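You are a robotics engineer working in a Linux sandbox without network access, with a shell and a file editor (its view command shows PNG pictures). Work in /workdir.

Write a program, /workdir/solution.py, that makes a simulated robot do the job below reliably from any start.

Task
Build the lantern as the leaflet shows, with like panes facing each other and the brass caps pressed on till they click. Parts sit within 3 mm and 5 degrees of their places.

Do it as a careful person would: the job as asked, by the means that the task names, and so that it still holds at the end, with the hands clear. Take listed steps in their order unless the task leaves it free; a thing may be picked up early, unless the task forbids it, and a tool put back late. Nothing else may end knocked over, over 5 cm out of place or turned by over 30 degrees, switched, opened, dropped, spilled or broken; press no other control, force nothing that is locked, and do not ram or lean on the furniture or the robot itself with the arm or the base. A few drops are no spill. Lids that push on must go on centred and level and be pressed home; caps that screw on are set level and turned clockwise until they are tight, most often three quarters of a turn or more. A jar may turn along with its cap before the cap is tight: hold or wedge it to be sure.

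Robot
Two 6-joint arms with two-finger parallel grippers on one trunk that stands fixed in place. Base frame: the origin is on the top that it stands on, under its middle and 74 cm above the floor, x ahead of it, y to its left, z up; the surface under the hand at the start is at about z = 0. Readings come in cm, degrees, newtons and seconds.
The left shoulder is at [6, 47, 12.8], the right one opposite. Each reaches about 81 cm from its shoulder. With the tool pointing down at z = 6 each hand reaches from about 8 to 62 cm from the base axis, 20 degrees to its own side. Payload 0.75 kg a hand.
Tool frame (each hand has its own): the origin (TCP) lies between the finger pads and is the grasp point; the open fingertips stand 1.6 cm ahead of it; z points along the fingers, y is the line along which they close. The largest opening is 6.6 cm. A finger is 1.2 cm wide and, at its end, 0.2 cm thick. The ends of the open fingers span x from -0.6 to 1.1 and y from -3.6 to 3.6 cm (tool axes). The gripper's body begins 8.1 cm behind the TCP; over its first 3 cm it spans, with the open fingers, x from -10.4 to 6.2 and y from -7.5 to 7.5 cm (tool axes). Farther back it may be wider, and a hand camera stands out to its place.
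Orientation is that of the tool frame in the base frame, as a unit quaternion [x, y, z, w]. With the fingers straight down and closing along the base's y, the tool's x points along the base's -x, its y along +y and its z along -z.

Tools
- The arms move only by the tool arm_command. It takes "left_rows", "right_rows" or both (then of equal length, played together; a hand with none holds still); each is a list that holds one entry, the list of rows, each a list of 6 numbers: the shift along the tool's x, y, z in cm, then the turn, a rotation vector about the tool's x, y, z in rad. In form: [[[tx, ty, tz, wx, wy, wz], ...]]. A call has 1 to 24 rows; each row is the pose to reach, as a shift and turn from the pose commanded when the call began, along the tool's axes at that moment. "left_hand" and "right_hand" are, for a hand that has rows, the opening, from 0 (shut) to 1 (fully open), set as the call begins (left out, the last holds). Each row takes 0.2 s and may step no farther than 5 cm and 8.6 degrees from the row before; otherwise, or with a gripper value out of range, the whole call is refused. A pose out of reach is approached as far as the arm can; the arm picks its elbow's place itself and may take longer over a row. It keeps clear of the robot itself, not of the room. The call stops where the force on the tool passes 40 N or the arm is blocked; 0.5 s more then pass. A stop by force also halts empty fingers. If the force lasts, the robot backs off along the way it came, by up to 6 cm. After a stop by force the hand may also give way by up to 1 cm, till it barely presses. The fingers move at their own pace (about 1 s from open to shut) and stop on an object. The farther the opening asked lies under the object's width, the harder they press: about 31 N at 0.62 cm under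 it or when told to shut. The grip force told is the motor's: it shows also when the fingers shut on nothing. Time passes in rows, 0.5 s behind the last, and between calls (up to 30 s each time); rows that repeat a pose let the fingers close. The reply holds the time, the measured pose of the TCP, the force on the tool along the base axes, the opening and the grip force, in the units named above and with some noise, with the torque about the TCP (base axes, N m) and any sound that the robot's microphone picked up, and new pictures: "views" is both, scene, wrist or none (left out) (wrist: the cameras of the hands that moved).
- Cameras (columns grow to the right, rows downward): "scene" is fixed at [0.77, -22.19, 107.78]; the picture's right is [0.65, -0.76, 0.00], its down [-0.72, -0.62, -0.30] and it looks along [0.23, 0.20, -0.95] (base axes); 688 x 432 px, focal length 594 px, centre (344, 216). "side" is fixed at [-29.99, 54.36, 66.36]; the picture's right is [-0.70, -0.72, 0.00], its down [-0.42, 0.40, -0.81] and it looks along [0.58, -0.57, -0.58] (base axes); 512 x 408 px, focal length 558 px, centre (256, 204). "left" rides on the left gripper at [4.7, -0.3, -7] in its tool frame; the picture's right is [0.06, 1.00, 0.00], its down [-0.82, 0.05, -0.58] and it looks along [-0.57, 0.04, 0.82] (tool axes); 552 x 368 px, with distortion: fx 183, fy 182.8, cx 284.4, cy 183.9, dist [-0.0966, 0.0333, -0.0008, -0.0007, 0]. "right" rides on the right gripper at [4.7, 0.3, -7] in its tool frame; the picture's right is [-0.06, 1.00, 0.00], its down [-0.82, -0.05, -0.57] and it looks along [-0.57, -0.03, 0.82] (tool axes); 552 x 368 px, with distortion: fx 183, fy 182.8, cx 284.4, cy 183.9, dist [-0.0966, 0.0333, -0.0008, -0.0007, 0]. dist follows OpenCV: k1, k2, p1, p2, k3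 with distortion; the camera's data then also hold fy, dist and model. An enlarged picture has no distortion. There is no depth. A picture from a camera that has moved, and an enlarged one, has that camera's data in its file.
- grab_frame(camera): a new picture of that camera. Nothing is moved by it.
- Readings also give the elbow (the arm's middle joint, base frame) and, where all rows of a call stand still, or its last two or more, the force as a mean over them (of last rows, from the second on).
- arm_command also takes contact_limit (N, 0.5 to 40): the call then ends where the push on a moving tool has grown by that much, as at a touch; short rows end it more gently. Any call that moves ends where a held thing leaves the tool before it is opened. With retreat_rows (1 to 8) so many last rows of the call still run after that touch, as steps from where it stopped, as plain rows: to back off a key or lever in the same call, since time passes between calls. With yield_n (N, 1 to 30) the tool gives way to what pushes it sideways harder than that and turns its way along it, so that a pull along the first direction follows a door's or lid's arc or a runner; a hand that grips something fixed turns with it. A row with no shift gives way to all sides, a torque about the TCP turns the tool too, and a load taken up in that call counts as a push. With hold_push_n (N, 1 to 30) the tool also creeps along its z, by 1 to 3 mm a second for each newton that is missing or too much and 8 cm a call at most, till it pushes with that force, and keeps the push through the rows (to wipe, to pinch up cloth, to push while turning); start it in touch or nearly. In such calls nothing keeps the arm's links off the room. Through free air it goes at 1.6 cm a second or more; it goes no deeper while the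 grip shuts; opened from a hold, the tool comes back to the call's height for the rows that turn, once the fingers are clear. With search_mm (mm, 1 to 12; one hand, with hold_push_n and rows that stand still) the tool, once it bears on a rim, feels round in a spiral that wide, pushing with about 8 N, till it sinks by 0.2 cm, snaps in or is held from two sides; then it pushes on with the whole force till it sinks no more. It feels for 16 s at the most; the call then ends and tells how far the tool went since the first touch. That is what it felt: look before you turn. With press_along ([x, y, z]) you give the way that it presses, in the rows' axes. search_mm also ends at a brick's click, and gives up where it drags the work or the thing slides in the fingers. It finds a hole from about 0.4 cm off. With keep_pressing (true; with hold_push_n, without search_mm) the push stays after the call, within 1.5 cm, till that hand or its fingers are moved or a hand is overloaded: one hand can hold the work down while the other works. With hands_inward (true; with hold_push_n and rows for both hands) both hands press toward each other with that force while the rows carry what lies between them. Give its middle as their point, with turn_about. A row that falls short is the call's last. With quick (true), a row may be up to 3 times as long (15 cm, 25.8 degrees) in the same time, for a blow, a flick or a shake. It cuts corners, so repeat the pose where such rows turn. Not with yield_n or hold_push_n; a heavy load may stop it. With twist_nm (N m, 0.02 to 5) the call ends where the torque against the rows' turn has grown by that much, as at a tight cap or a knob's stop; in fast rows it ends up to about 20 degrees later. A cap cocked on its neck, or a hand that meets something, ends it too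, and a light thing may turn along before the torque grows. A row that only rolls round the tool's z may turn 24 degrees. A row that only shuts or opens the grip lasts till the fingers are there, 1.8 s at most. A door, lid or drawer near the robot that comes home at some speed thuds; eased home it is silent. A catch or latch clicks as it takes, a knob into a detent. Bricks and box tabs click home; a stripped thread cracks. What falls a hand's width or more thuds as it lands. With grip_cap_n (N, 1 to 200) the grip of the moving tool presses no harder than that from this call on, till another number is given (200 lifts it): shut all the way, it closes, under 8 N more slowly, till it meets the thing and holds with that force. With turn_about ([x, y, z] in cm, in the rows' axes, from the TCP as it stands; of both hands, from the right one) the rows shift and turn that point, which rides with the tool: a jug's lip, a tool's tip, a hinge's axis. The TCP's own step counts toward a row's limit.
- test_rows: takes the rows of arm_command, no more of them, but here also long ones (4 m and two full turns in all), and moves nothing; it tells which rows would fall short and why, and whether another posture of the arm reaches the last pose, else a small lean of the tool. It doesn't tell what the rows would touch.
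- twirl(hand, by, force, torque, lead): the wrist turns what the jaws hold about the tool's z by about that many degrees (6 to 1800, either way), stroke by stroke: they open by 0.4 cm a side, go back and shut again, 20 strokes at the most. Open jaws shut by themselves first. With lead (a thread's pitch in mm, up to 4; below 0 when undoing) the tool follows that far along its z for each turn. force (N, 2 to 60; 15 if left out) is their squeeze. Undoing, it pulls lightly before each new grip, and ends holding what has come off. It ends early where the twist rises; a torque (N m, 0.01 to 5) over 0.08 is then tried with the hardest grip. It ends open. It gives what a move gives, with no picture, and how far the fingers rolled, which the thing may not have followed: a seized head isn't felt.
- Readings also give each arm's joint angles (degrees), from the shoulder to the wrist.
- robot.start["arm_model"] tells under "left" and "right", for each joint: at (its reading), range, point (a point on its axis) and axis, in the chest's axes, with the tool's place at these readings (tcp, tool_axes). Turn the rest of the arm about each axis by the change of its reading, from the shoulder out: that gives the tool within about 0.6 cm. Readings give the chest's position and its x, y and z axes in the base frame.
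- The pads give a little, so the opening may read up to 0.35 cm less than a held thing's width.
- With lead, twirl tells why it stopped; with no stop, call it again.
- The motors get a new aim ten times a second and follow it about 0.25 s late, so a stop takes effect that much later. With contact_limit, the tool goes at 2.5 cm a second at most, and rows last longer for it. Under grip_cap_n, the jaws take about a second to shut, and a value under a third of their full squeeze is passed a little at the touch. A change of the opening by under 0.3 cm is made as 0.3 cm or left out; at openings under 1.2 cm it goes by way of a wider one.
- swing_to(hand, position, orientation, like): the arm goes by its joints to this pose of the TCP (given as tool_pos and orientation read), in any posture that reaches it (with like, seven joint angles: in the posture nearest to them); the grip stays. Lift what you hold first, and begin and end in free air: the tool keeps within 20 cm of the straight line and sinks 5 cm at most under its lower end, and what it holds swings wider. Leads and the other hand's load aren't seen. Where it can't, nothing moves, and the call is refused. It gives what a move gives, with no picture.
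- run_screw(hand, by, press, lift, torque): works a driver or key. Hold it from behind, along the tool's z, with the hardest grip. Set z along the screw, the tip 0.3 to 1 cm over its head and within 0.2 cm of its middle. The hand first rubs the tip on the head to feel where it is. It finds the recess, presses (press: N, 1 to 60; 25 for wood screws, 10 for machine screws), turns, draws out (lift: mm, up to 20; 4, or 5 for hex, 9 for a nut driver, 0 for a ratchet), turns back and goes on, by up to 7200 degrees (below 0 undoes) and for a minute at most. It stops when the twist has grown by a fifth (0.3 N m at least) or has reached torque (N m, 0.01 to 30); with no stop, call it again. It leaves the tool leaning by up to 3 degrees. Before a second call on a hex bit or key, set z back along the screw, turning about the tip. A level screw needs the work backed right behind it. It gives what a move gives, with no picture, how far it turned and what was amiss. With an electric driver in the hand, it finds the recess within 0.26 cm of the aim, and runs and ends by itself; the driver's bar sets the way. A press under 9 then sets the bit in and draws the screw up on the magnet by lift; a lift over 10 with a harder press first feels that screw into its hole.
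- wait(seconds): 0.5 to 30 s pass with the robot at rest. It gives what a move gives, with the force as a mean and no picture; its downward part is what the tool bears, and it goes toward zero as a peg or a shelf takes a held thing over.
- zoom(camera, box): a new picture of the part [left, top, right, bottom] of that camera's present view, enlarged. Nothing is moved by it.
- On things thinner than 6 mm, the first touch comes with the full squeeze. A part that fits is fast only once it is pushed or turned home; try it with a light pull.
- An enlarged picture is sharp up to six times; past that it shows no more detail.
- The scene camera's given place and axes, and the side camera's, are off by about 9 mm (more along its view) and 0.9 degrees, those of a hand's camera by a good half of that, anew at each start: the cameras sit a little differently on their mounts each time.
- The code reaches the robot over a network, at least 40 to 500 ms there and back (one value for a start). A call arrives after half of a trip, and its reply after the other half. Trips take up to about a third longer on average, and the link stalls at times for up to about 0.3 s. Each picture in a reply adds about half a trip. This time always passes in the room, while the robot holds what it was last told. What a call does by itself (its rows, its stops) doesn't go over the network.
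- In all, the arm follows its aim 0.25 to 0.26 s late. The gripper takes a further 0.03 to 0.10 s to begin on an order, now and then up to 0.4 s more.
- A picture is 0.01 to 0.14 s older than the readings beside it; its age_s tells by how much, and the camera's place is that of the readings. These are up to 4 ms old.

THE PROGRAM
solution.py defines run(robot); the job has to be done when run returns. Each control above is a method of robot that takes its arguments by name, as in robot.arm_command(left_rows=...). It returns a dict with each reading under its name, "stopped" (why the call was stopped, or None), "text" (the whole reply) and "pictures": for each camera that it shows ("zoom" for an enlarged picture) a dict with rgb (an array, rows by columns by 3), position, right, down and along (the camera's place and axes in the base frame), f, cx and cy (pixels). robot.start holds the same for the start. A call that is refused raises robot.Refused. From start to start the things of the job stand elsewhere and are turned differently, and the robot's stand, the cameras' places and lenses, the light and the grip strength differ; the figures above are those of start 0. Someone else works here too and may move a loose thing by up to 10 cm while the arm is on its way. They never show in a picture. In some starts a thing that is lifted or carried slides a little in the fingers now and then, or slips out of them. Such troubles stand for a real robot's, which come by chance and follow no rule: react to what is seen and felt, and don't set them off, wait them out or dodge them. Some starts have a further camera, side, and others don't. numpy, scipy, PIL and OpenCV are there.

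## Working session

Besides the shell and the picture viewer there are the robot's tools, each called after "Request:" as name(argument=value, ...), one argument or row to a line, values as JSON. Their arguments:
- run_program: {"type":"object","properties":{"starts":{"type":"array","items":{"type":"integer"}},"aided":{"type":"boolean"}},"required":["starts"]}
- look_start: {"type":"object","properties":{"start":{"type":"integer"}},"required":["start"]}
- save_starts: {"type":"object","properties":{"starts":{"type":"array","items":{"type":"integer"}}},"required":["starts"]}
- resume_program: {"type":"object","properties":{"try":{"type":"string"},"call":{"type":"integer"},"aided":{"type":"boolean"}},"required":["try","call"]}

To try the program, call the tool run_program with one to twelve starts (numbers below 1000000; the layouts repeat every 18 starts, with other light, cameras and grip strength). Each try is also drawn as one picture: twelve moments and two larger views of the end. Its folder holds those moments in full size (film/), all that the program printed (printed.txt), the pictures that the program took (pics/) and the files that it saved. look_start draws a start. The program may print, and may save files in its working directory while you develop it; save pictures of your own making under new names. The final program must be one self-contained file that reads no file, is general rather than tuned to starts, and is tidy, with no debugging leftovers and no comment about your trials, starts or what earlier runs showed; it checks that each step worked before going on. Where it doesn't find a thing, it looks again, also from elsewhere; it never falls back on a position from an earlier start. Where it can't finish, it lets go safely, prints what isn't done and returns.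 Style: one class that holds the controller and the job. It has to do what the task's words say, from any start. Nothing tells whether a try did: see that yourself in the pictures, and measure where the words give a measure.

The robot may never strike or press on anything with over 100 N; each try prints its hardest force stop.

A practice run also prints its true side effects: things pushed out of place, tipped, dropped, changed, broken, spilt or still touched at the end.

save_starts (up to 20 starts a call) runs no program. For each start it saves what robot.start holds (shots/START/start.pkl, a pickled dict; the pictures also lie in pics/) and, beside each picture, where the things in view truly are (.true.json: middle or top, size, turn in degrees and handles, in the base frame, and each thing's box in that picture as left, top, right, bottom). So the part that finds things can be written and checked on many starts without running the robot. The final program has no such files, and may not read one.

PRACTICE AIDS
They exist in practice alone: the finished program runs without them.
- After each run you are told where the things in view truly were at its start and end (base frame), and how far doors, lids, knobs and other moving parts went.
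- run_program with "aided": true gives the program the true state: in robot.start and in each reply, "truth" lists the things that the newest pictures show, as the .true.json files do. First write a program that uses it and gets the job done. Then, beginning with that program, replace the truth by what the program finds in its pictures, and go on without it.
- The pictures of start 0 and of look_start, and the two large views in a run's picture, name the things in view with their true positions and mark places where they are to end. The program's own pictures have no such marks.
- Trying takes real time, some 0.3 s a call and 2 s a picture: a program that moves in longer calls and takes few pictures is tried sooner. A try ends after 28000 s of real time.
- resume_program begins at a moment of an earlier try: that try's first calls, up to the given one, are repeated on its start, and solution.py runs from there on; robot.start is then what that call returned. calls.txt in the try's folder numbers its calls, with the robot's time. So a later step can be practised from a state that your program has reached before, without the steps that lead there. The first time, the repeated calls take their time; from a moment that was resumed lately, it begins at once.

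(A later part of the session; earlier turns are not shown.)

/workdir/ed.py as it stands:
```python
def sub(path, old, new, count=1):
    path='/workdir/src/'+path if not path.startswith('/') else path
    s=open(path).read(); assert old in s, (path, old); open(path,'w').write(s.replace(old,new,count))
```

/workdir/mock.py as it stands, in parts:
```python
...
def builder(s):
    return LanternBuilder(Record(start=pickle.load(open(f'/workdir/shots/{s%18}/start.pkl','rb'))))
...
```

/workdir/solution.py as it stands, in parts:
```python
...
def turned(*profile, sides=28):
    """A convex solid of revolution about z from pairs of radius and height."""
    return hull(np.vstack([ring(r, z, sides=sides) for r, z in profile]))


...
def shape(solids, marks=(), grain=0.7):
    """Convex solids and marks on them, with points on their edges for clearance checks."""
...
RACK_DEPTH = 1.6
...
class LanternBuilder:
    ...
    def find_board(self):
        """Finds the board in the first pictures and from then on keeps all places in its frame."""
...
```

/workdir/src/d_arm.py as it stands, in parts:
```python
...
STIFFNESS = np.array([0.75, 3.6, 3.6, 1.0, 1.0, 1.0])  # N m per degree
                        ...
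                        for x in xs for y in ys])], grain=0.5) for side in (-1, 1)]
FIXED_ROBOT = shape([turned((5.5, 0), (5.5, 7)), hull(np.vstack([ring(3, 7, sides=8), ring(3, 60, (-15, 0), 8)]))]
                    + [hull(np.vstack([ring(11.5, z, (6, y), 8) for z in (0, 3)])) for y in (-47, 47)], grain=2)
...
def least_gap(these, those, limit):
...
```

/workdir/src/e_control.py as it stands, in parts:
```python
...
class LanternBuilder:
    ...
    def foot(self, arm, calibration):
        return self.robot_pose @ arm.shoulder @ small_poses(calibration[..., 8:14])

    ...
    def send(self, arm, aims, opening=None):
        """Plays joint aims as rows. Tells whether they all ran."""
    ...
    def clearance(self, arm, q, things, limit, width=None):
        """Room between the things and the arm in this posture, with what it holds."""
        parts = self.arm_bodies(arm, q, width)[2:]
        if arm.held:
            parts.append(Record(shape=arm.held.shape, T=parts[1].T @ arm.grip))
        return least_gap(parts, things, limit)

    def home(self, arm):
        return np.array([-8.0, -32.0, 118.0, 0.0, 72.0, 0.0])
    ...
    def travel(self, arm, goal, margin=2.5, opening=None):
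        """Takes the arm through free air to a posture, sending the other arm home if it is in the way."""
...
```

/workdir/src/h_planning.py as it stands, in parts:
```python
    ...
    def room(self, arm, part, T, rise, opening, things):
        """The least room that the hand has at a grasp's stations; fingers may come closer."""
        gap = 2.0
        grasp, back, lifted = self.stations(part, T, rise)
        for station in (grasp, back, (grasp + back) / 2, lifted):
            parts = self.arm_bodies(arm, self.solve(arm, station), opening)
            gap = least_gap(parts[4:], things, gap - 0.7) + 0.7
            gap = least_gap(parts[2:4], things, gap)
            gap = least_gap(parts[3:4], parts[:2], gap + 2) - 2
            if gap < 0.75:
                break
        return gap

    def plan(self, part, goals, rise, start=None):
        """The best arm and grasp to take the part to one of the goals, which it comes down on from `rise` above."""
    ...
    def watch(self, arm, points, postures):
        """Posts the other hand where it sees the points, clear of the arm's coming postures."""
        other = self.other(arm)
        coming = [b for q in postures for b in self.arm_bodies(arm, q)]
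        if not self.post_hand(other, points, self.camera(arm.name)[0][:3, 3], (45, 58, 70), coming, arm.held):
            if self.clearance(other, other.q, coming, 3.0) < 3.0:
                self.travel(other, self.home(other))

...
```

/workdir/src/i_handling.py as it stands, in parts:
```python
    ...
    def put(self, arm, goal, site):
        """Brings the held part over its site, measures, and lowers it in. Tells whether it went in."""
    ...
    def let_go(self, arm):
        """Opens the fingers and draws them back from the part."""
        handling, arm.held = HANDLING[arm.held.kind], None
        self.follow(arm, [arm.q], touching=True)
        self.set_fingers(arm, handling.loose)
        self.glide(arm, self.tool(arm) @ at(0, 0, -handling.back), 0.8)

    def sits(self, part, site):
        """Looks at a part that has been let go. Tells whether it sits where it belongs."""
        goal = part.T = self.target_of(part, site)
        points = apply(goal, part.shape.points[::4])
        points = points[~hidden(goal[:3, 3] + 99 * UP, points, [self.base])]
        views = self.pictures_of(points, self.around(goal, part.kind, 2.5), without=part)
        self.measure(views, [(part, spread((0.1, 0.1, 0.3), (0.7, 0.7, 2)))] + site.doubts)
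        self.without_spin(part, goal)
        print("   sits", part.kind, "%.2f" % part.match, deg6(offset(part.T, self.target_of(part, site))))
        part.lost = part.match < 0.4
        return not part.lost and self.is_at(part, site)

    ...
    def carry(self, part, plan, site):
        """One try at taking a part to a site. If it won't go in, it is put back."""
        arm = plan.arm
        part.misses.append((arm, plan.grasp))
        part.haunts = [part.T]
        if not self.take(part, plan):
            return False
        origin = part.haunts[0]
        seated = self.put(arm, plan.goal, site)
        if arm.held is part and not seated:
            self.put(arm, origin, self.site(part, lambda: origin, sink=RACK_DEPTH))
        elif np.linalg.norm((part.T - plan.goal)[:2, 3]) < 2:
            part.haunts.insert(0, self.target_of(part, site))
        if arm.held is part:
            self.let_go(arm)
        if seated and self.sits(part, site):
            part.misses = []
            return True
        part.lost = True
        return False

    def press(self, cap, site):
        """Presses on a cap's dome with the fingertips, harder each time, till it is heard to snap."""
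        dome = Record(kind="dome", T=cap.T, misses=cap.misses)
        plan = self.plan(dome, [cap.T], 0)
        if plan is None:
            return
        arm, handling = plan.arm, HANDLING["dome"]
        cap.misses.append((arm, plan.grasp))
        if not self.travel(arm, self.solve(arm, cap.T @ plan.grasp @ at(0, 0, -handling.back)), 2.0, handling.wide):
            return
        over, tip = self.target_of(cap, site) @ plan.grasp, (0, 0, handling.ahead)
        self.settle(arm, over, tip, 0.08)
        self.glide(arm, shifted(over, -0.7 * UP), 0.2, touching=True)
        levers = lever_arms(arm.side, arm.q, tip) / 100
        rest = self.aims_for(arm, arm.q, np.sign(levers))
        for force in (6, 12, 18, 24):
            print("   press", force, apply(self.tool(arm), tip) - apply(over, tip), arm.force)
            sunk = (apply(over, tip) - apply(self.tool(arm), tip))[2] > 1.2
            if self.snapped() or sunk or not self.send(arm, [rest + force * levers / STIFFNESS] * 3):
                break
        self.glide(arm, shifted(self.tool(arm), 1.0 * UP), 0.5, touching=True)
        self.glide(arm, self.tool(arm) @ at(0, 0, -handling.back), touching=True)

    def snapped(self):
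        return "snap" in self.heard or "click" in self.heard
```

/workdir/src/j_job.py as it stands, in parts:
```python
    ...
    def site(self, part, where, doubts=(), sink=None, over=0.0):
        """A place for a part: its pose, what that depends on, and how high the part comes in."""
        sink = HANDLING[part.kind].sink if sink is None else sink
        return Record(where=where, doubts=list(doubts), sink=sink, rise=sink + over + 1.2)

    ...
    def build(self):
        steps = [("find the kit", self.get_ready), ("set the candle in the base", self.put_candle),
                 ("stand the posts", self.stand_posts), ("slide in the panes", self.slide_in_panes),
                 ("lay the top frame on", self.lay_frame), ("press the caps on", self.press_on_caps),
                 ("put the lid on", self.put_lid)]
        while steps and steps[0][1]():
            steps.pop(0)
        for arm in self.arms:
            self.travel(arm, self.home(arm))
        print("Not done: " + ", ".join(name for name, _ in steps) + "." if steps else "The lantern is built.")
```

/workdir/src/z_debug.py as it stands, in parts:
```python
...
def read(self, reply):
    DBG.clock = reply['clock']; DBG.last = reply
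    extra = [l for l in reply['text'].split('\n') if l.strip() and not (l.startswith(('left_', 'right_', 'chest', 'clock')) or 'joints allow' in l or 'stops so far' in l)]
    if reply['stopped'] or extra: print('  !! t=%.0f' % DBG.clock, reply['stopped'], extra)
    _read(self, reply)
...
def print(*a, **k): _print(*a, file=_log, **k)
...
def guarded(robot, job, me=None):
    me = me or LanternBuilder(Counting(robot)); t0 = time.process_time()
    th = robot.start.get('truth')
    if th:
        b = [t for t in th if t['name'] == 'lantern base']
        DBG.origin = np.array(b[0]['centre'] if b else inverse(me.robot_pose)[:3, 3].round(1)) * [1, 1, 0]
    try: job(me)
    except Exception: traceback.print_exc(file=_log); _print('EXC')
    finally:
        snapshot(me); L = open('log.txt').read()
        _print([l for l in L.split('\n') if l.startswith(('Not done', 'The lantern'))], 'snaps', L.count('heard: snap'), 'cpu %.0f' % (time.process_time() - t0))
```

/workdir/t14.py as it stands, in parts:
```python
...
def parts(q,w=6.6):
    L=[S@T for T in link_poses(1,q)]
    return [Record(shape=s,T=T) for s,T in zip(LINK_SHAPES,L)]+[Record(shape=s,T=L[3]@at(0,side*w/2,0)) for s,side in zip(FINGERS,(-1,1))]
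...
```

```bash
cd /workdir; cat t14.py | head -50; cat ed.py; cat mock.py; cat t7.py; cat x5.py
```

```text
exec(open('mock.py').read())
import re
out=pickle.load(open('runs/019_start7/probe.pkl','rb'))
S=pose(None,SHOULDER*(1,-1,1))
def parts(q,w=6.6):
    L=[S@T for T in link_poses(1,q)]
    return [Record(shape=s,T=T) for s,T in zip(LINK_SHAPES,L)]+[Record(shape=s,T=L[3]@at(0,side*w/2,0)) for s,side in zip(FINGERS,(-1,1))]
sol=[Record(shape=shape([s],grain=1),T=np.eye(4)) for s in FIXED_ROBOT.solids]
def gaps(q):
    p=parts(q)
    return [min(gap_between(a,b,15) for a in A) for A,b in ((p[3:4],sol[0]),(p[3:4],sol[1]),(p[4:],sol[0]),(p[4:],sol[1]),(p[2:3],sol[1]),(p[3:],sol[2]),(p[3:4],p[0]),(p[4:],p[0]),(p[3:],p[1]))]
fail=[];ok=[]
for kind,q,t in out:
    m=re.search(r'\(row (\d+): ([^;]*)',t)
    if m and 'body' in m[2]:
        k=int(m[1])-1; fail.append([kind,*gaps(q[k]),q[k][2]]); 
        if k>0: ok.append([kind,*gaps(q[k-1]),q[k-1][2]])
    elif not m: ok.append([kind,*gaps(q[-1]),q[-1][2]])
fail,ok=np.array(fail),np.array(ok)
names='hand-foot hand-pole fing-foot fing-pole fore-pole plate hand-turret fing-turret upper'.split()
for kind in (0,1):
    F=fail[fail[:,0]==kind][:,1:-1]; O=ok[ok[:,0]==kind][:,1:-1]
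    print('kind',kind,len(F),len(O))
    for j,n in enumerate(names):
        f=F[F.argmin(1)==j,j]; o=O[O.argmin(1)==j,j]
        if len(f): print('  ',n,len(f),'fail pct',np.percentile(f,[0,25,50,75,90,100]).round(1),'ok pct',np.percentile(o,[0,25,50]).round(1) if len(o) else '')
pickle.dump((fail,ok),open('v/probe.pkl','wb'))
S_=[];Y=[];Q=[]
for kind,q,t in out:
    if not kind: continue
    m=re.search(r'\(row (\d+): ([^;]*)',t)
    def pts(q): 
        P=np.vstack([apply(b.T,b.shape.points) for b in parts(q)[3:]])-(6,-47,0); return np.c_[np.hypot(P[:,0],P[:,1]),P[:,2]]
    if m and 'body' in m[2]:
        k=int(m[1])-1; S_.append(pts(q[k])); Y.append(1); Q.append(q[k])
        if k>1: S_.append(pts(q[k-2])); Y.append(0); Q.append(q[k-2])
    elif not m: S_.append(pts(q[-1])); Y.append(0); Q.append(q[-1])
Y=np.array(Y);Q=np.array(Q)
res=[]
for r in np.arange(6,16,1.):
  for h in np.arange(0,20,1.):
    d=np.array([np.hypot(np.maximum(P[:,0]-r,0),np.maximum(P[:,1]-h,0)).min() for P in S_])
    th=d[Y==1].max(); res.append(((d[Y==0]<=th).mean(),r,h,th))
print(np.array(sorted(res)[:8]))
d=np.array([np.hypot(np.maximum(P[:,0]-9,0),np.maximum(P[:,1]-7,0)).min() for P in S_])
for i in np.argsort(-d*Y)[:14]: print(Q[i].round(),d[i].round(1),(S@link_poses(1,Q[i])[3])[:3,3]-(6,-47,0))
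def sub(path, old, new, count=1):
    path='/workdir/src/'+path if not path.startswith('/') else path
    s=open(path).read(); assert old in s, (path, old); open(path,'w').write(s.replace(old,new,count))
# kinematic stand-in for the robot, for planner tests
import pickle,json,glob,time,sys,os
src=''.join(open(f).read() for f in sorted(glob.glob('/workdir/src/[a-y]_*.py')))
exec(compile(src,'built','exec')); open('/tmp/built.py','w').write(src)
np.set_printoptions(precision=2,suppress=True,linewidth=200)
def truths(s):
    th={}
    for f in sorted(glob.glob(f'/workdir/shots/{s}/pics/*.true.json')):
        for t in json.load(open(f))['things']: th[(t['name'],tuple(t['centre']))]=t
    return list(th.values())
def overlay(view,bodies,sc=1,step=4,col=(0,255,0),im=None):
    if im is None: im=cv2.resize(view.rgb[:,:,::-1],None,fx=sc,fy=sc,interpolation=cv2.INTER_CUBIC)
    for b in bodies:
        p,d=visible_edges(view,b,bodies,step)
        for u in project(view,apply(b.T,p))*sc: im[int(u[1]),int(u[0])]=col
    return im
def tile(ims,cols):
    h=max(i.shape[0] for i in ims); w=max(i.shape[1] for i in ims)
    out=np.zeros((h*((len(ims)+cols-1)//cols),w*cols,3),np.uint8)
    for k,i in enumerate(ims): out[k//cols*h:k//cols*h+i.shape[0],k%cols*w:k%cols*w+i.shape[1]]=i
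    return out
def deg6(o): return np.r_[o[:3],np.degrees(o[3:])]
def fatten(v):
    v.image=cv2.GaussianBlur(np.sqrt(v.rgb.astype(np.float32)+4),(0,0),0.7); v.maps={}; return v
def builder(s):
    return LanternBuilder(Record(start=pickle.load(open(f'/workdir/shots/{s%18}/start.pkl','rb'))))
def loose(s):
    th=truths(s%18); b=np.array([t for t in th if t['name']=='lantern base'][0]['centre'])*[1,1,0]
    L=[Record(kind=t['name'].split()[-1],c=np.array(t['centre'])-b,tilt=t['tilt'],yaw=t['yaw']) for t in th if t['name'] in('battery candle','brass cap','lantern lid')]
    if s%18==15: L.append(Record(kind='cap',c=np.array([44.4,-32.7,1.0])-b,tilt=0,yaw=0))
    return L
exec(open('mock.py').read())
# planning only
def setup(s):
    me=builder(s); me.find_board(); b=[t for t in truths(s) if t['name']=='lantern base'][0]['centre']
    me.robot_pose[:]=inverse(at(b[0],b[1],0))
    for a in me.arms: a.q=me.home(a)
    caps=iter(me.caps)
    for t in loose(s):
        p=next(caps) if t.kind=='cap' else getattr(me,t.kind)
        if t.tilt>60: R=spin(2,t.yaw)@spin(0,t.tilt*(-1 if (s,t.kind) in((3,'cap'),) else 1))
        elif t.tilt>0: R=spin(1,-t.tilt) if t.c[0]<-9 else spin(0,t.tilt*(1 if t.c[1]<0 else -1))
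        else: R=spin(2,t.yaw)
        p.T=pose(R,t.c)@at(0,0,-p.shape.centre[2]); p.lost=False; me.bodies.append(p)
    for p,c in zip(me.all_of('pane'),'abab'): p.tint=c
    def carry(part,plan,site):
        part.T=plan.goal; me.heard='snap'*bool(part.kind=='cap' and plan.goal[2,3]>10); return True
    me.carry=carry; me.search=lambda *a,**k:False
    return me
if __name__=='__main__':
  for s in map(int,sys.argv[1:]):
    me=setup(s); print('==',s); t0=time.time()
    print([f() for f in(me.put_candle,me.stand_posts,me.slide_in_panes,me.lay_frame,me.press_on_caps,me.put_lid)],round(time.time()-t0))
def run(robot): guarded(robot, lambda me: me.build())
```

```bash
cd /workdir; cat > /tmp/e1.py <<'EOF'
from ed import sub
import re
for f in ('i_handling.py','j_job.py'):
    p='/workdir/src/'+f; L=open(p).read().split('\n')
    L=[l+'  #D' if l.strip().startswith('print(') and 'Not done' not in l and not l.endswith('#D') else l for l in L]
    open(p,'w').write('\n'.join(L))
sub('i_handling.py','''        for force in (6, 12, 18, 24):
''','''        for force in range(6, 28, 3):
''')
sub('i_handling.py','''            if self.snapped() or sunk or not self.send(arm, [rest + force * levers / STIFFNESS] * 3):
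                break
''','''            ramp = rest + np.outer(force - np.array([2, 1, 0]), levers / STIFFNESS)
            if self.snapped() or sunk or np.linalg.norm(arm.force) > 35 or not self.send(arm, ramp):
                break
''')
sub('d_arm.py','''FIXED_ROBOT = ''','''FOOT_ZONE = shape([turned((9, -12.8), (9, -5), sides=12)], grain=2)
FIXED_ROBOT = ''')
sub('e_control.py','''        return least_gap(parts, things, limit)

    def home''','''        return least_gap(parts, things, self.room_at_foot(arm, parts[1:], limit + 1.5) - 1.5)

    def room_at_foot(self, arm, parts, limit):
        """The robot keeps a hand well away from its own arm's foot."""
        return least_gap(parts, [Record(shape=FOOT_ZONE, T=self.robot_pose @ arm.shoulder)], limit)

    def home''')
sub('h_planning.py','''            if gap < 0.75:
''','''            gap = min(gap, max(self.room_at_foot(arm, parts[3:], 5.0) - 2.5, 0.8))
            if gap < 0.75:
''')
sub('e_control.py','''        other = self.other(arm)
        crowded =''','''        if not np.isfinite(goal).all():
            return False
        other = self.other(arm)
        crowded =''')
sub('j_job.py','''        while steps and steps[0][1]():
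            steps.pop(0)
        for arm in self.arms:
            self.travel(arm, self.home(arm))
''','''        try:
            while steps and steps[0][1]():
                steps.pop(0)
        except self.robot.Refused as refusal:
            print("The robot refused a call:", refusal)
        for arm in self.arms:
            if arm.held:
                self.put_back(arm)
            self.travel(arm, self.home(arm))
''')
sub('i_handling.py','''        origin = part.haunts[0]
        seated = self.put(arm, plan.goal, site)
        if arm.held is part and not seated:
            self.put(arm, origin, self.site(part, lambda: origin, sink=RACK_DEPTH))
        elif np.linalg.norm((part.T - plan.goal)[:2, 3]) < 2:
''','''        seated = self.put(arm, plan.goal, site)
        if arm.held is part and not seated:
            self.put_back(arm)
        elif np.linalg.norm((part.T - plan.goal)[:2, 3]) < 2:
''')
sub('i_handling.py','''    def sits(self''','''    def put_back(self, arm):
        """Puts the held part down where it was taken from."""
        origin = arm.held.haunts[0]
        self.put(arm, origin, self.site(arm.held, origin.copy, sink=RACK_DEPTH))
        if arm.held:
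            self.let_go(arm)

    def sits(self''')
EOF
python3 /tmp/e1.py
cat > build.sh <<'EOF'
#!/bin/bash
# build.sh [experiment file]: dev build; build.sh final: the clean program
cd /workdir
if [ "$1" = final ]; then cat src/[a-y]_*.py | grep -v '#D$' > solution.py; else cat src/[a-y]_*.py src/z_debug.py $1 > solution.py; fi
python3 -m py_compile solution.py && wc -l solution.py
EOF
./build.sh final; grep -n 'print' solution.py; python3 - <<'EOF'
exec(open('/workdir/mock.py').read())
me=builder(0); me.find_board()
a=me.arms[1]; print(me.clearance(a,me.home(a),[],9), me.clearance(a,a.q,[],9))
EOF
```

```text
1806 solution.py
1797:            print("The robot refused a call:", refusal)
1802:        print("Not done: " + ", ".join(name for name, _ in steps) + "." if steps else "The lantern is built.")
9.0 9.0
```

Request:
run_program(
  starts=[200,201,202,203,204,205],
)

```text
start 200: the program ran to its end; ended at 1408 s after 684 calls; force stops 0; side effects: none; picture: runs/020_start200/film.png
truly, at the start (base frame, cm): battery candle middle [25.6, -19.0, 4.5], turned 174.0 degrees; grooved post middle [42.0, 28.0, 8.8], turned -90.0 degrees; grooved post middle [42.0, 21.5, 8.8], turned -90.0 degrees; grooved post middle [42.0, 15.0, 8.8], turned -90.0 degrees; grooved post middle [42.0, 8.5, 8.8], turned -90.0 degrees; orange resin pane middle [41.0, -24.5, 6.6], turned 0.0 degrees; teal resin pane middle [41.0, -30.7, 6.6], turned 0.0 degrees; orange resin pane middle [41.0, -36.9, 6.6], turned 0.0 degrees; teal resin pane middle [41.0, -43.1, 6.6], turned 0.0 degrees; lantern top frame middle [28.0, 20.0, 3.0], turned -90.0 degrees; lantern lid middle [20.3, -38.4, 3.5], turned 41.0 degrees; brass cap middle [14.7, -1.4, 1.0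], turned 13.0 degrees; brass cap middle [30.1, -34.3, 2.4], turned 71.0 degrees; brass cap middle [50.9, -35.5, 1.0], turned -23.0 degrees; brass cap middle [43.7, -18.6, 2.4], turned 43.0 degrees; lantern base middle [33.5, -8.0, 2.9], turned -90.0 degrees
truly, at the end (base frame, cm): battery candle middle [33.5, -8.0, 5.5], turned 172.0 degrees; grooved post middle [38.5, -13.0, 9.8], turned 90.0 degrees; grooved post middle [28.5, -3.0, 9.8], turned -90.0 degrees; grooved post middle [38.5, -3.0, 9.8], turned 180.0 degrees; grooved post middle [28.5, -13.0, 9.8], turned 1.0 degrees; orange resin pane middle [41.0, -27.6, 6.7], turned 0.0 degrees; teal resin pane middle [41.0, -31.1, 6.6], turned 0.0 degrees; orange resin pane middle [41.0, -36.9, 6.6], turned 0.0 degrees; teal resin pane middle [41.0, -43.1, 6.6], turned 0.0 degrees; lantern top frame middle [28.0, 20.0, 3.0], turned -90.0 degrees; lantern lid middle [20.3, -38.4, 3.5], turned 41.0 degrees; brass cap middle [14.7, -1.4, 1.0], turned 13.0 degrees; brass cap middle [30.1, -34.3, 2.4], turned 71.0 degrees; brass cap middle [50.9, -35.5, 1.0], turned -23.0 degrees; brass cap middle [43.7, -18.6, 2.4], turned 43.0 degrees; red t-shirt middle [61.8, 32.7, 3.1], its own corners (two of the hem, then the upper outer ends) [[69.5, 33.4, 0.1], [62.3, 32.4, 0.1], [56.7, 42.8, 0.1], [67.2, 25.2, 0.1]], the middle of its top edge [53.3, 35.1, 0.5], 20% lying open
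Not done: slide in the panes, lay the top frame on, press the caps on, put the lid on.

start 201: the program ran to its end; ended at 769 s after 393 calls; force stops 0; side effects: none; picture: runs/020_start201/film.png
truly, at the start (base frame, cm): battery candle middle [15.1, -25.4, 3.0], turned 6.0 degrees; grooved post middle [42.0, 28.0, 8.8], turned -90.0 degrees; grooved post middle [42.0, 21.5, 8.8], turned -90.0 degrees; grooved post middle [42.0, 15.0, 8.8], turned -90.0 degrees; grooved post middle [42.0, 8.5, 8.8], turned -90.0 degrees; orange resin pane middle [41.0, -24.5, 6.6], turned 0.0 degrees; teal resin pane middle [41.0, -30.7, 6.6], turned 0.0 degrees; orange resin pane middle [41.0, -36.9, 6.6], turned 0.0 degrees; teal resin pane middle [41.0, -43.1, 6.6], turned 0.0 degrees; lantern top frame middle [28.0, 20.0, 3.0], turned -90.0 degrees; lantern lid middle [23.5, -35.4, 3.5], turned -80.0 degrees; brass cap middle [47.3, -17.1, 2.4], turned 148.0 degrees; brass cap middle [42.9, -53.4, 0.9], turned -2.0 degrees; brass cap middle [21.8, -8.3, 2.4], turned 104.0 degrees; brass cap middle [50.2, -33.7, 1.0], turned -104.0 degrees; red t-shirt middle [61.8, 32.7, 3.1], its own corners (two of the hem, then the upper outer ends) [[69.5, 33.4, 0.1], [62.3, 32.4, 0.1], [56.7, 42.8, 0.1], [67.2, 25.2, 0.1]], the middle of its top edge [53.3, 35.1, 0.5], 20% lying open
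truly, at the end (base frame, cm): battery candle middle [33.5, -8.0, 5.5], turned 36.0 degrees; grooved post middle [42.0, 28.0, 8.8], turned 94.0 degrees; grooved post middle [42.0, 21.5, 8.8], turned -90.0 degrees; grooved post middle [42.0, 15.0, 8.8], turned -90.0 degrees; grooved post middle [42.0, 8.5, 8.8], turned -90.0 degrees; orange resin pane middle [41.0, -24.5, 6.6], turned 0.0 degrees; teal resin pane middle [41.0, -30.7, 6.6], turned 0.0 degrees; orange resin pane middle [41.0, -36.9, 6.6], turned 0.0 degrees; teal resin pane middle [41.0, -43.1, 6.6], turned 0.0 degrees; lantern top frame middle [28.0, 20.0, 3.0], turned -90.0 degrees; lantern lid middle [23.5, -35.4, 3.5], turned -80.0 degrees; brass cap middle [47.3, -17.1, 2.4], turned 148.0 degrees; brass cap middle [42.9, -53.4, 0.9], turned -2.0 degrees; brass cap middle [21.8, -8.3, 2.4], turned 104.0 degrees; brass cap middle [50.2, -33.7, 1.0], turned -104.0 degrees; red t-shirt middle [61.8, 32.7, 3.1], its own corners (two of the hem, then the upper outer ends) [[69.5, 33.4, 0.1], [62.3, 32.4, 0.1], [56.7, 42.8, 0.1], [67.2, 25.2, 0.1]], the middle of its top edge [53.3, 35.1, 0.5], 20% lying open
Not done: stand the posts, slide in the panes, lay the top frame on, press the caps on, put the lid on.

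start 202: the program ran to its end; ended at 1191 s after 533 calls; force stops 0; side effects: none; picture: runs/020_start202/film.png
truly, at the start (base frame, cm): battery candle middle [28.6, 13.2, 4.4], turned 110.0 degrees; grooved post middle [37.0, 33.0, 8.8], turned -90.0 degrees; grooved post middle [37.0, 26.5, 8.8], turned -90.0 degrees; grooved post middle [37.0, 20.0, 8.8], turned -90.0 degrees; grooved post middle [37.0, 13.5, 8.8], turned -90.0 degrees; orange resin pane middle [36.0, -19.5, 6.6], turned 0.0 degrees; teal resin pane middle [36.0, -25.7, 6.6], turned 0.0 degrees; orange resin pane middle [36.0, -31.9, 6.6], turned 0.0 degrees; teal resin pane middle [36.0, -38.1, 6.6], turned 0.0 degrees; lantern top frame middle [23.0, 25.0, 3.0], turned -90.0 degrees; lantern lid middle [19.4, -29.5, 3.5], turned -6.0 degrees; brass cap middle [39.8, -3.5, 2.4], turned -162.0 degrees; brass cap middle [12.6, -27.1, 1.0], turned -61.0 degrees; brass cap middle [26.7, -40.1, 2.4], turned 89.0 degrees; brass cap middle [44.5, -41.8, 1.0], turned 26.0 degrees; lantern base middle [28.5, -3.0, 2.9], turned -90.0 degrees
truly, at the end (base frame, cm): battery candle middle [28.6, -3.3, 5.5], turned -176.0 degrees; grooved post middle [37.0, 33.0, 8.8], turned -90.0 degrees; grooved post middle [37.0, 26.5, 8.8], turned -93.0 degrees; grooved post middle [33.6, -8.2, 9.8], turned 90.0 degrees; grooved post middle [23.6, -8.2, 9.8], turned 0.0 degrees; orange resin pane middle [36.0, -19.5, 6.6], turned 0.0 degrees; teal resin pane middle [36.0, -25.7, 6.6], turned 0.0 degrees; orange resin pane middle [36.0, -31.9, 6.6], turned 0.0 degrees; teal resin pane middle [36.0, -38.1, 6.6], turned 0.0 degrees; lantern top frame middle [23.0, 25.0, 3.0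], turned -90.0 degrees; lantern lid middle [19.4, -29.5, 3.5], turned -6.0 degrees; brass cap middle [22.6, -20.9, 2.4], turned 95.0 degrees; brass cap middle [12.6, -27.1, 1.0], turned -61.0 degrees; brass cap middle [26.7, -40.1, 2.4], turned 89.0 degrees; brass cap middle [44.5, -41.8, 1.0], turned 26.0 degrees; red t-shirt middle [56.7, 37.7, 3.1], its own corners (two of the hem, then the upper outer ends) [[64.5, 38.4, 0.1], [57.3, 37.4, 0.1], [51.6, 47.8, 0.1], [62.1, 30.2, 0.1]], the middle of its top edge [48.3, 40.1, 0.5], 20% lying open
Not done: stand the posts, slide in the panes, lay the top frame on, press the caps on, put the lid on.

start 203: the program ran to its end; ended at 1666 s after 684 calls; force stops 0; side effects: none; picture: runs/020_start203/film.png
truly, at the start (base frame, cm): battery candle middle [8.0, -6.5, 2.0], turned -95.0 degrees; grooved post middle [37.0, 33.0, 8.8], turned -90.0 degrees; grooved post middle [37.0, 26.5, 8.8], turned -90.0 degrees; grooved post middle [37.0, 20.0, 8.8], turned -90.0 degrees; grooved post middle [37.0, 13.5, 8.8], turned -90.0 degrees; orange resin pane middle [36.0, -19.5, 6.6], turned 0.0 degrees; teal resin pane middle [36.0, -25.7, 6.6], turned 0.0 degrees; orange resin pane middle [36.0, -31.9, 6.6], turned 0.0 degrees; teal resin pane middle [36.0, -38.1, 6.6], turned 0.0 degrees; lantern top frame middle [23.0, 25.0, 3.0], turned -90.0 degrees; lantern lid middle [12.0, -26.9, 2.9], turned -174.0 degrees; brass cap middle [29.5, 11.5, 2.4], turned -91.0 degrees; brass cap middle [23.2, -26.8, 2.4], turned 150.0 degrees; brass cap middle [39.0, 4.0, 2.4], turned -52.0 degrees; brass cap middle [18.2, -5.8, 2.5], turned -21.0 degrees; lantern base middle [28.5, -3.0, 2.9],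 turned -90.0 degrees
truly, at the end (base frame, cm): battery candle middle [28.4, -3.0, 5.5], turned -142.0 degrees; grooved post middle [37.0, 33.0, 8.8], turned -90.0 degrees; grooved post middle [37.0, 26.5, 8.8], turned -90.0 degrees; grooved post middle [33.5, -8.0, 9.8], turned 90.0 degrees; grooved post middle [37.0, 13.5, 8.8], turned -85.0 degrees; orange resin pane middle [36.0, -19.5, 6.6], turned 0.0 degrees; teal resin pane middle [36.0, -25.7, 6.6], turned 0.0 degrees; orange resin pane middle [36.0, -31.9, 6.6], turned 0.0 degrees; teal resin pane middle [36.0, -38.1, 6.6], turned 0.0 degrees; lantern top frame middle [23.0, 25.0, 3.0], turned -90.0 degrees; lantern lid middle [11.9, -26.9, 2.9], turned -174.0 degrees; brass cap middle [29.5, 11.5, 2.4], turned -91.0 degrees; brass cap middle [23.2, -26.8, 2.4], turned 150.0 degrees; brass cap middle [39.0, 4.0, 2.4], turned -52.0 degrees; brass cap middle [18.2, -5.8, 2.5], turned -21.0 degrees; red t-shirt middle [56.7, 37.7, 3.1], its own corners (two of the hem, then the upper outer ends) [[64.5, 38.4, 0.1], [57.3, 37.4, 0.1], [51.6, 47.8, 0.1], [62.1, 30.2, 0.1]], the middle of its top edge [48.3, 40.1, 0.5], 20% lying open
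Not done: stand the posts, slide in the panes, lay the top frame on, press the caps on, put the lid on.

start 204: the program ran to its end; ended at 2563 s after 1064 calls; force stops 0; side effects: none; picture: runs/020_start204/film.png
truly, at the start (base frame, cm): battery candle middle [28.3, 6.3, 4.4], turned 30.0 degrees; grooved post middle [42.0, 28.0, 8.8], turned -90.0 degrees; grooved post middle [42.0, 21.5, 8.8], turned -90.0 degrees; grooved post middle [42.0, 15.0, 8.8], turned -90.0 degrees; grooved post middle [42.0, 8.5, 8.8], turned -90.0 degrees; orange resin pane middle [41.0, -24.5, 6.6], turned 0.0 degrees; teal resin pane middle [41.0, -30.7, 6.6], turned 0.0 degrees; orange resin pane middle [41.0, -36.9, 6.6], turned 0.0 degrees; teal resin pane middle [41.0, -43.1, 6.6], turned 0.0 degrees; lantern top frame middle [28.0, 20.0, 3.0], turned -90.0 degrees; lantern lid middle [28.9, -39.8, 3.5], turned -56.0 degrees; brass cap middle [47.6, -39.4, 2.4], turned -97.0 degrees; brass cap middle [17.4, -5.2, 1.0], turned -121.0 degrees; brass cap middle [44.4, -5.0, 2.4], turned 99.0 degrees; brass cap middle [23.0, -13.3, 2.4], turned 17.0 degrees; lantern base middle [33.5, -8.0, 2.9], turned -90.0 degrees
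truly, at the end (base frame, cm): battery candle middle [33.5, -7.9, 5.5], turned 146.0 degrees; grooved post middle [38.5, -13.0, 9.8], turned 90.0 degrees; grooved post middle [28.5, -3.0, 9.8], turned -89.0 degrees; grooved post middle [38.5, -3.0, 9.8], turned -180.0 degrees; grooved post middle [28.5, -13.0, 9.8], turned 0.0 degrees; orange resin pane middle [41.1, -24.1, 6.6], turned 0.0 degrees; teal resin pane middle [41.0, -30.7, 6.6], turned 0.0 degrees; orange resin pane middle [41.0, -36.9, 6.6], turned 0.0 degrees; teal resin pane middle [41.0, -43.1, 6.6], turned 0.0 degrees; lantern top frame middle [28.0, 20.0, 3.0], turned -90.0 degrees; lantern lid middle [28.9, -39.8, 3.5], turned -56.0 degrees; brass cap middle [47.6, -39.4, 2.4], turned -97.0 degrees; brass cap middle [17.4, -5.2, 1.0], turned -121.0 degrees; brass cap middle [31.6, -21.9, 2.4], turned 101.0 degrees; brass cap middle [23.0, -13.3, 2.4], turned 17.0 degrees; red t-shirt middle [61.7, 32.7, 3.1], its own corners (two of the hem, then the upper outer ends) [[69.5, 33.4, 0.1], [62.3, 32.4, 0.1], [56.7, 42.8, 0.1], [67.1, 25.2, 0.1]], the middle of its top edge [53.3, 35.1, 0.5], 20% lying open
Not done: slide in the panes, lay the top frame on, press the caps on, put the lid on.

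start 205: the program ran to its end; ended at 1379 s after 662 calls; force stops 0; side effects: none; picture: runs/020_start205/film.png
truly, at the start (base frame, cm): battery candle middle [9.8, -0.8, 3.0], turned 45.0 degrees; grooved post middle [37.0, 28.0, 8.8], turned -90.0 degrees; grooved post middle [37.0, 21.5, 8.8], turned -90.0 degrees; grooved post middle [37.0, 15.0, 8.8], turned -90.0 degrees; grooved post middle [37.0, 8.5, 8.8], turned -90.0 degrees; orange resin pane middle [36.0, -24.5, 6.6], turned 0.0 degrees; teal resin pane middle [36.0, -30.7, 6.6], turned 0.0 degrees; orange resin pane middle [36.0, -36.9, 6.6], turned 0.0 degrees; teal resin pane middle [36.0, -43.1, 6.6], turned 0.0 degrees; lantern top frame middle [23.0, 20.0, 3.0], turned -90.0 degrees; lantern lid middle [38.9, -49.7, 3.0], turned 168.0 degrees; brass cap middle [39.1, -20.9, 2.4], turned 59.0 degrees; brass cap middle [17.6, -33.6, 2.4], turned 125.0 degrees; brass cap middle [9.7, -30.3, 1.0], turned 112.0 degrees; brass cap middle [11.2, -35.4, 1.0], turned 148.0 degrees; lantern base middle [28.5, -8.0, 2.9], turned -90.0 degrees
truly, at the end (base frame, cm): battery candle middle [28.5, -7.9, 5.5], turned 121.0 degrees; grooved post middle [33.5, -13.0, 9.8], turned 90.0 degrees; grooved post middle [23.5, -13.0, 9.8], turned 1.0 degrees; grooved post middle [37.0, 15.0, 8.8], turned -90.0 degrees; grooved post middle [37.0, 8.5, 8.8], turned -94.0 degrees; orange resin pane middle [36.0, -24.5, 6.6], turned 0.0 degrees; teal resin pane middle [36.0, -30.7, 6.6], turned 0.0 degrees; orange resin pane middle [36.0, -36.9, 6.6], turned 0.0 degrees; teal resin pane middle [36.0, -43.1, 6.6], turned 0.0 degrees; lantern top frame middle [23.0, 20.0, 3.0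], turned -90.0 degrees; lantern lid middle [38.9, -49.8, 3.0], turned 169.0 degrees; brass cap middle [39.1, -20.9, 2.4], turned 59.0 degrees; brass cap middle [17.6, -33.6, 2.4], turned 125.0 degrees; brass cap middle [9.7, -30.3, 1.0], turned 112.0 degrees; brass cap middle [11.2, -35.4, 1.0], turned 148.0 degrees; teal pen blank middle [60.5, 54.0, 1.0], turned 90.0 degrees
Not done: stand the posts, slide in the panes, lay the top frame on, press the caps on, put the lid on.
```

```bash
cd /workdir; python3 - <<'EOF'
exec(open('/workdir/mock.py').read())
me=builder(0); me.find_board()
a=me.arms[1]
r=np.random.default_rng(0).uniform(0,2.5,200)
print('clearance below its own limit in free air:',np.mean([me.clearance(a,me.home(a),[],x)<x for x in r]))
EOF
grep -c . runs/020_start201/calls.txt; sed -n '200,260p' runs/020_start201/calls.txt | cut -c1-150
```

```text
clearance below its own limit in free air: 0.21
393
200 382.4 s arm_command
201 385.1 s arm_command
202 385.2 s zoom
203 385.3 s zoom
204 387.8 s arm_command
205 387.9 s zoom
206 394.1 s arm_command
207 395.9 s arm_command
208 396.1 s zoom
209 397.7 s arm_command
210 400.3 s arm_command
211 401.9 s arm_command
212 404.1 s arm_command
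213 410.0 s arm_command
214 414.2 s arm_command
215 428.8 s arm_command
216 434.9 s arm_command
217 439.1 s arm_command
218 439.3 s zoom
219 439.4 s zoom
220 439.6 s zoom
221 439.8 s zoom
222 441.5 s arm_command
223 442.5 s arm_command
224 443.6 s arm_command
225 443.7 s zoom
226 443.8 s zoom
227 444.0 s zoom
228 444.1 s zoom
229 446.1 s arm_command
230 447.1 s arm_command
231 449.1 s arm_command
232 450.4 s arm_command
233 450.5 s zoom
234 450.6 s zoom
235 450.8 s zoom
236 451.0 s zoom
237 453.0 s arm_command
238 454.6 s arm_command
239 457.2 s arm_command
240 457.3 s zoom
241 457.5 s zoom
242 460.5 s arm_command
243 460.7 s zoom
244 467.6 s arm_command
245 470.8 s arm_command
246 470.9 s zoom
247 472.6 s arm_command
248 475.2 s arm_command
249 476.8 s arm_command
250 479.0 s arm_command
251 484.8 s arm_command
252 489.0 s arm_command
253 508.3 s arm_command
254 509.1 s arm_command
255 515.1 s arm_command
256 519.3 s arm_command
257 519.4 s zoom
258 519.6 s zoom
259 519.8 s zoom
260 519.9 s zoom
```

```bash
cd /workdir; python3 - <<'EOF'
from ed import sub
sub('e_control.py','self.room_at_foot(arm, parts[1:], limit + 1.5) - 1.5)','min(limit, self.room_at_foot(arm, parts[1:], limit + 2) - 1.5))')
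EOF
./build.sh x5.py
```

```text
1944 solution.py
```

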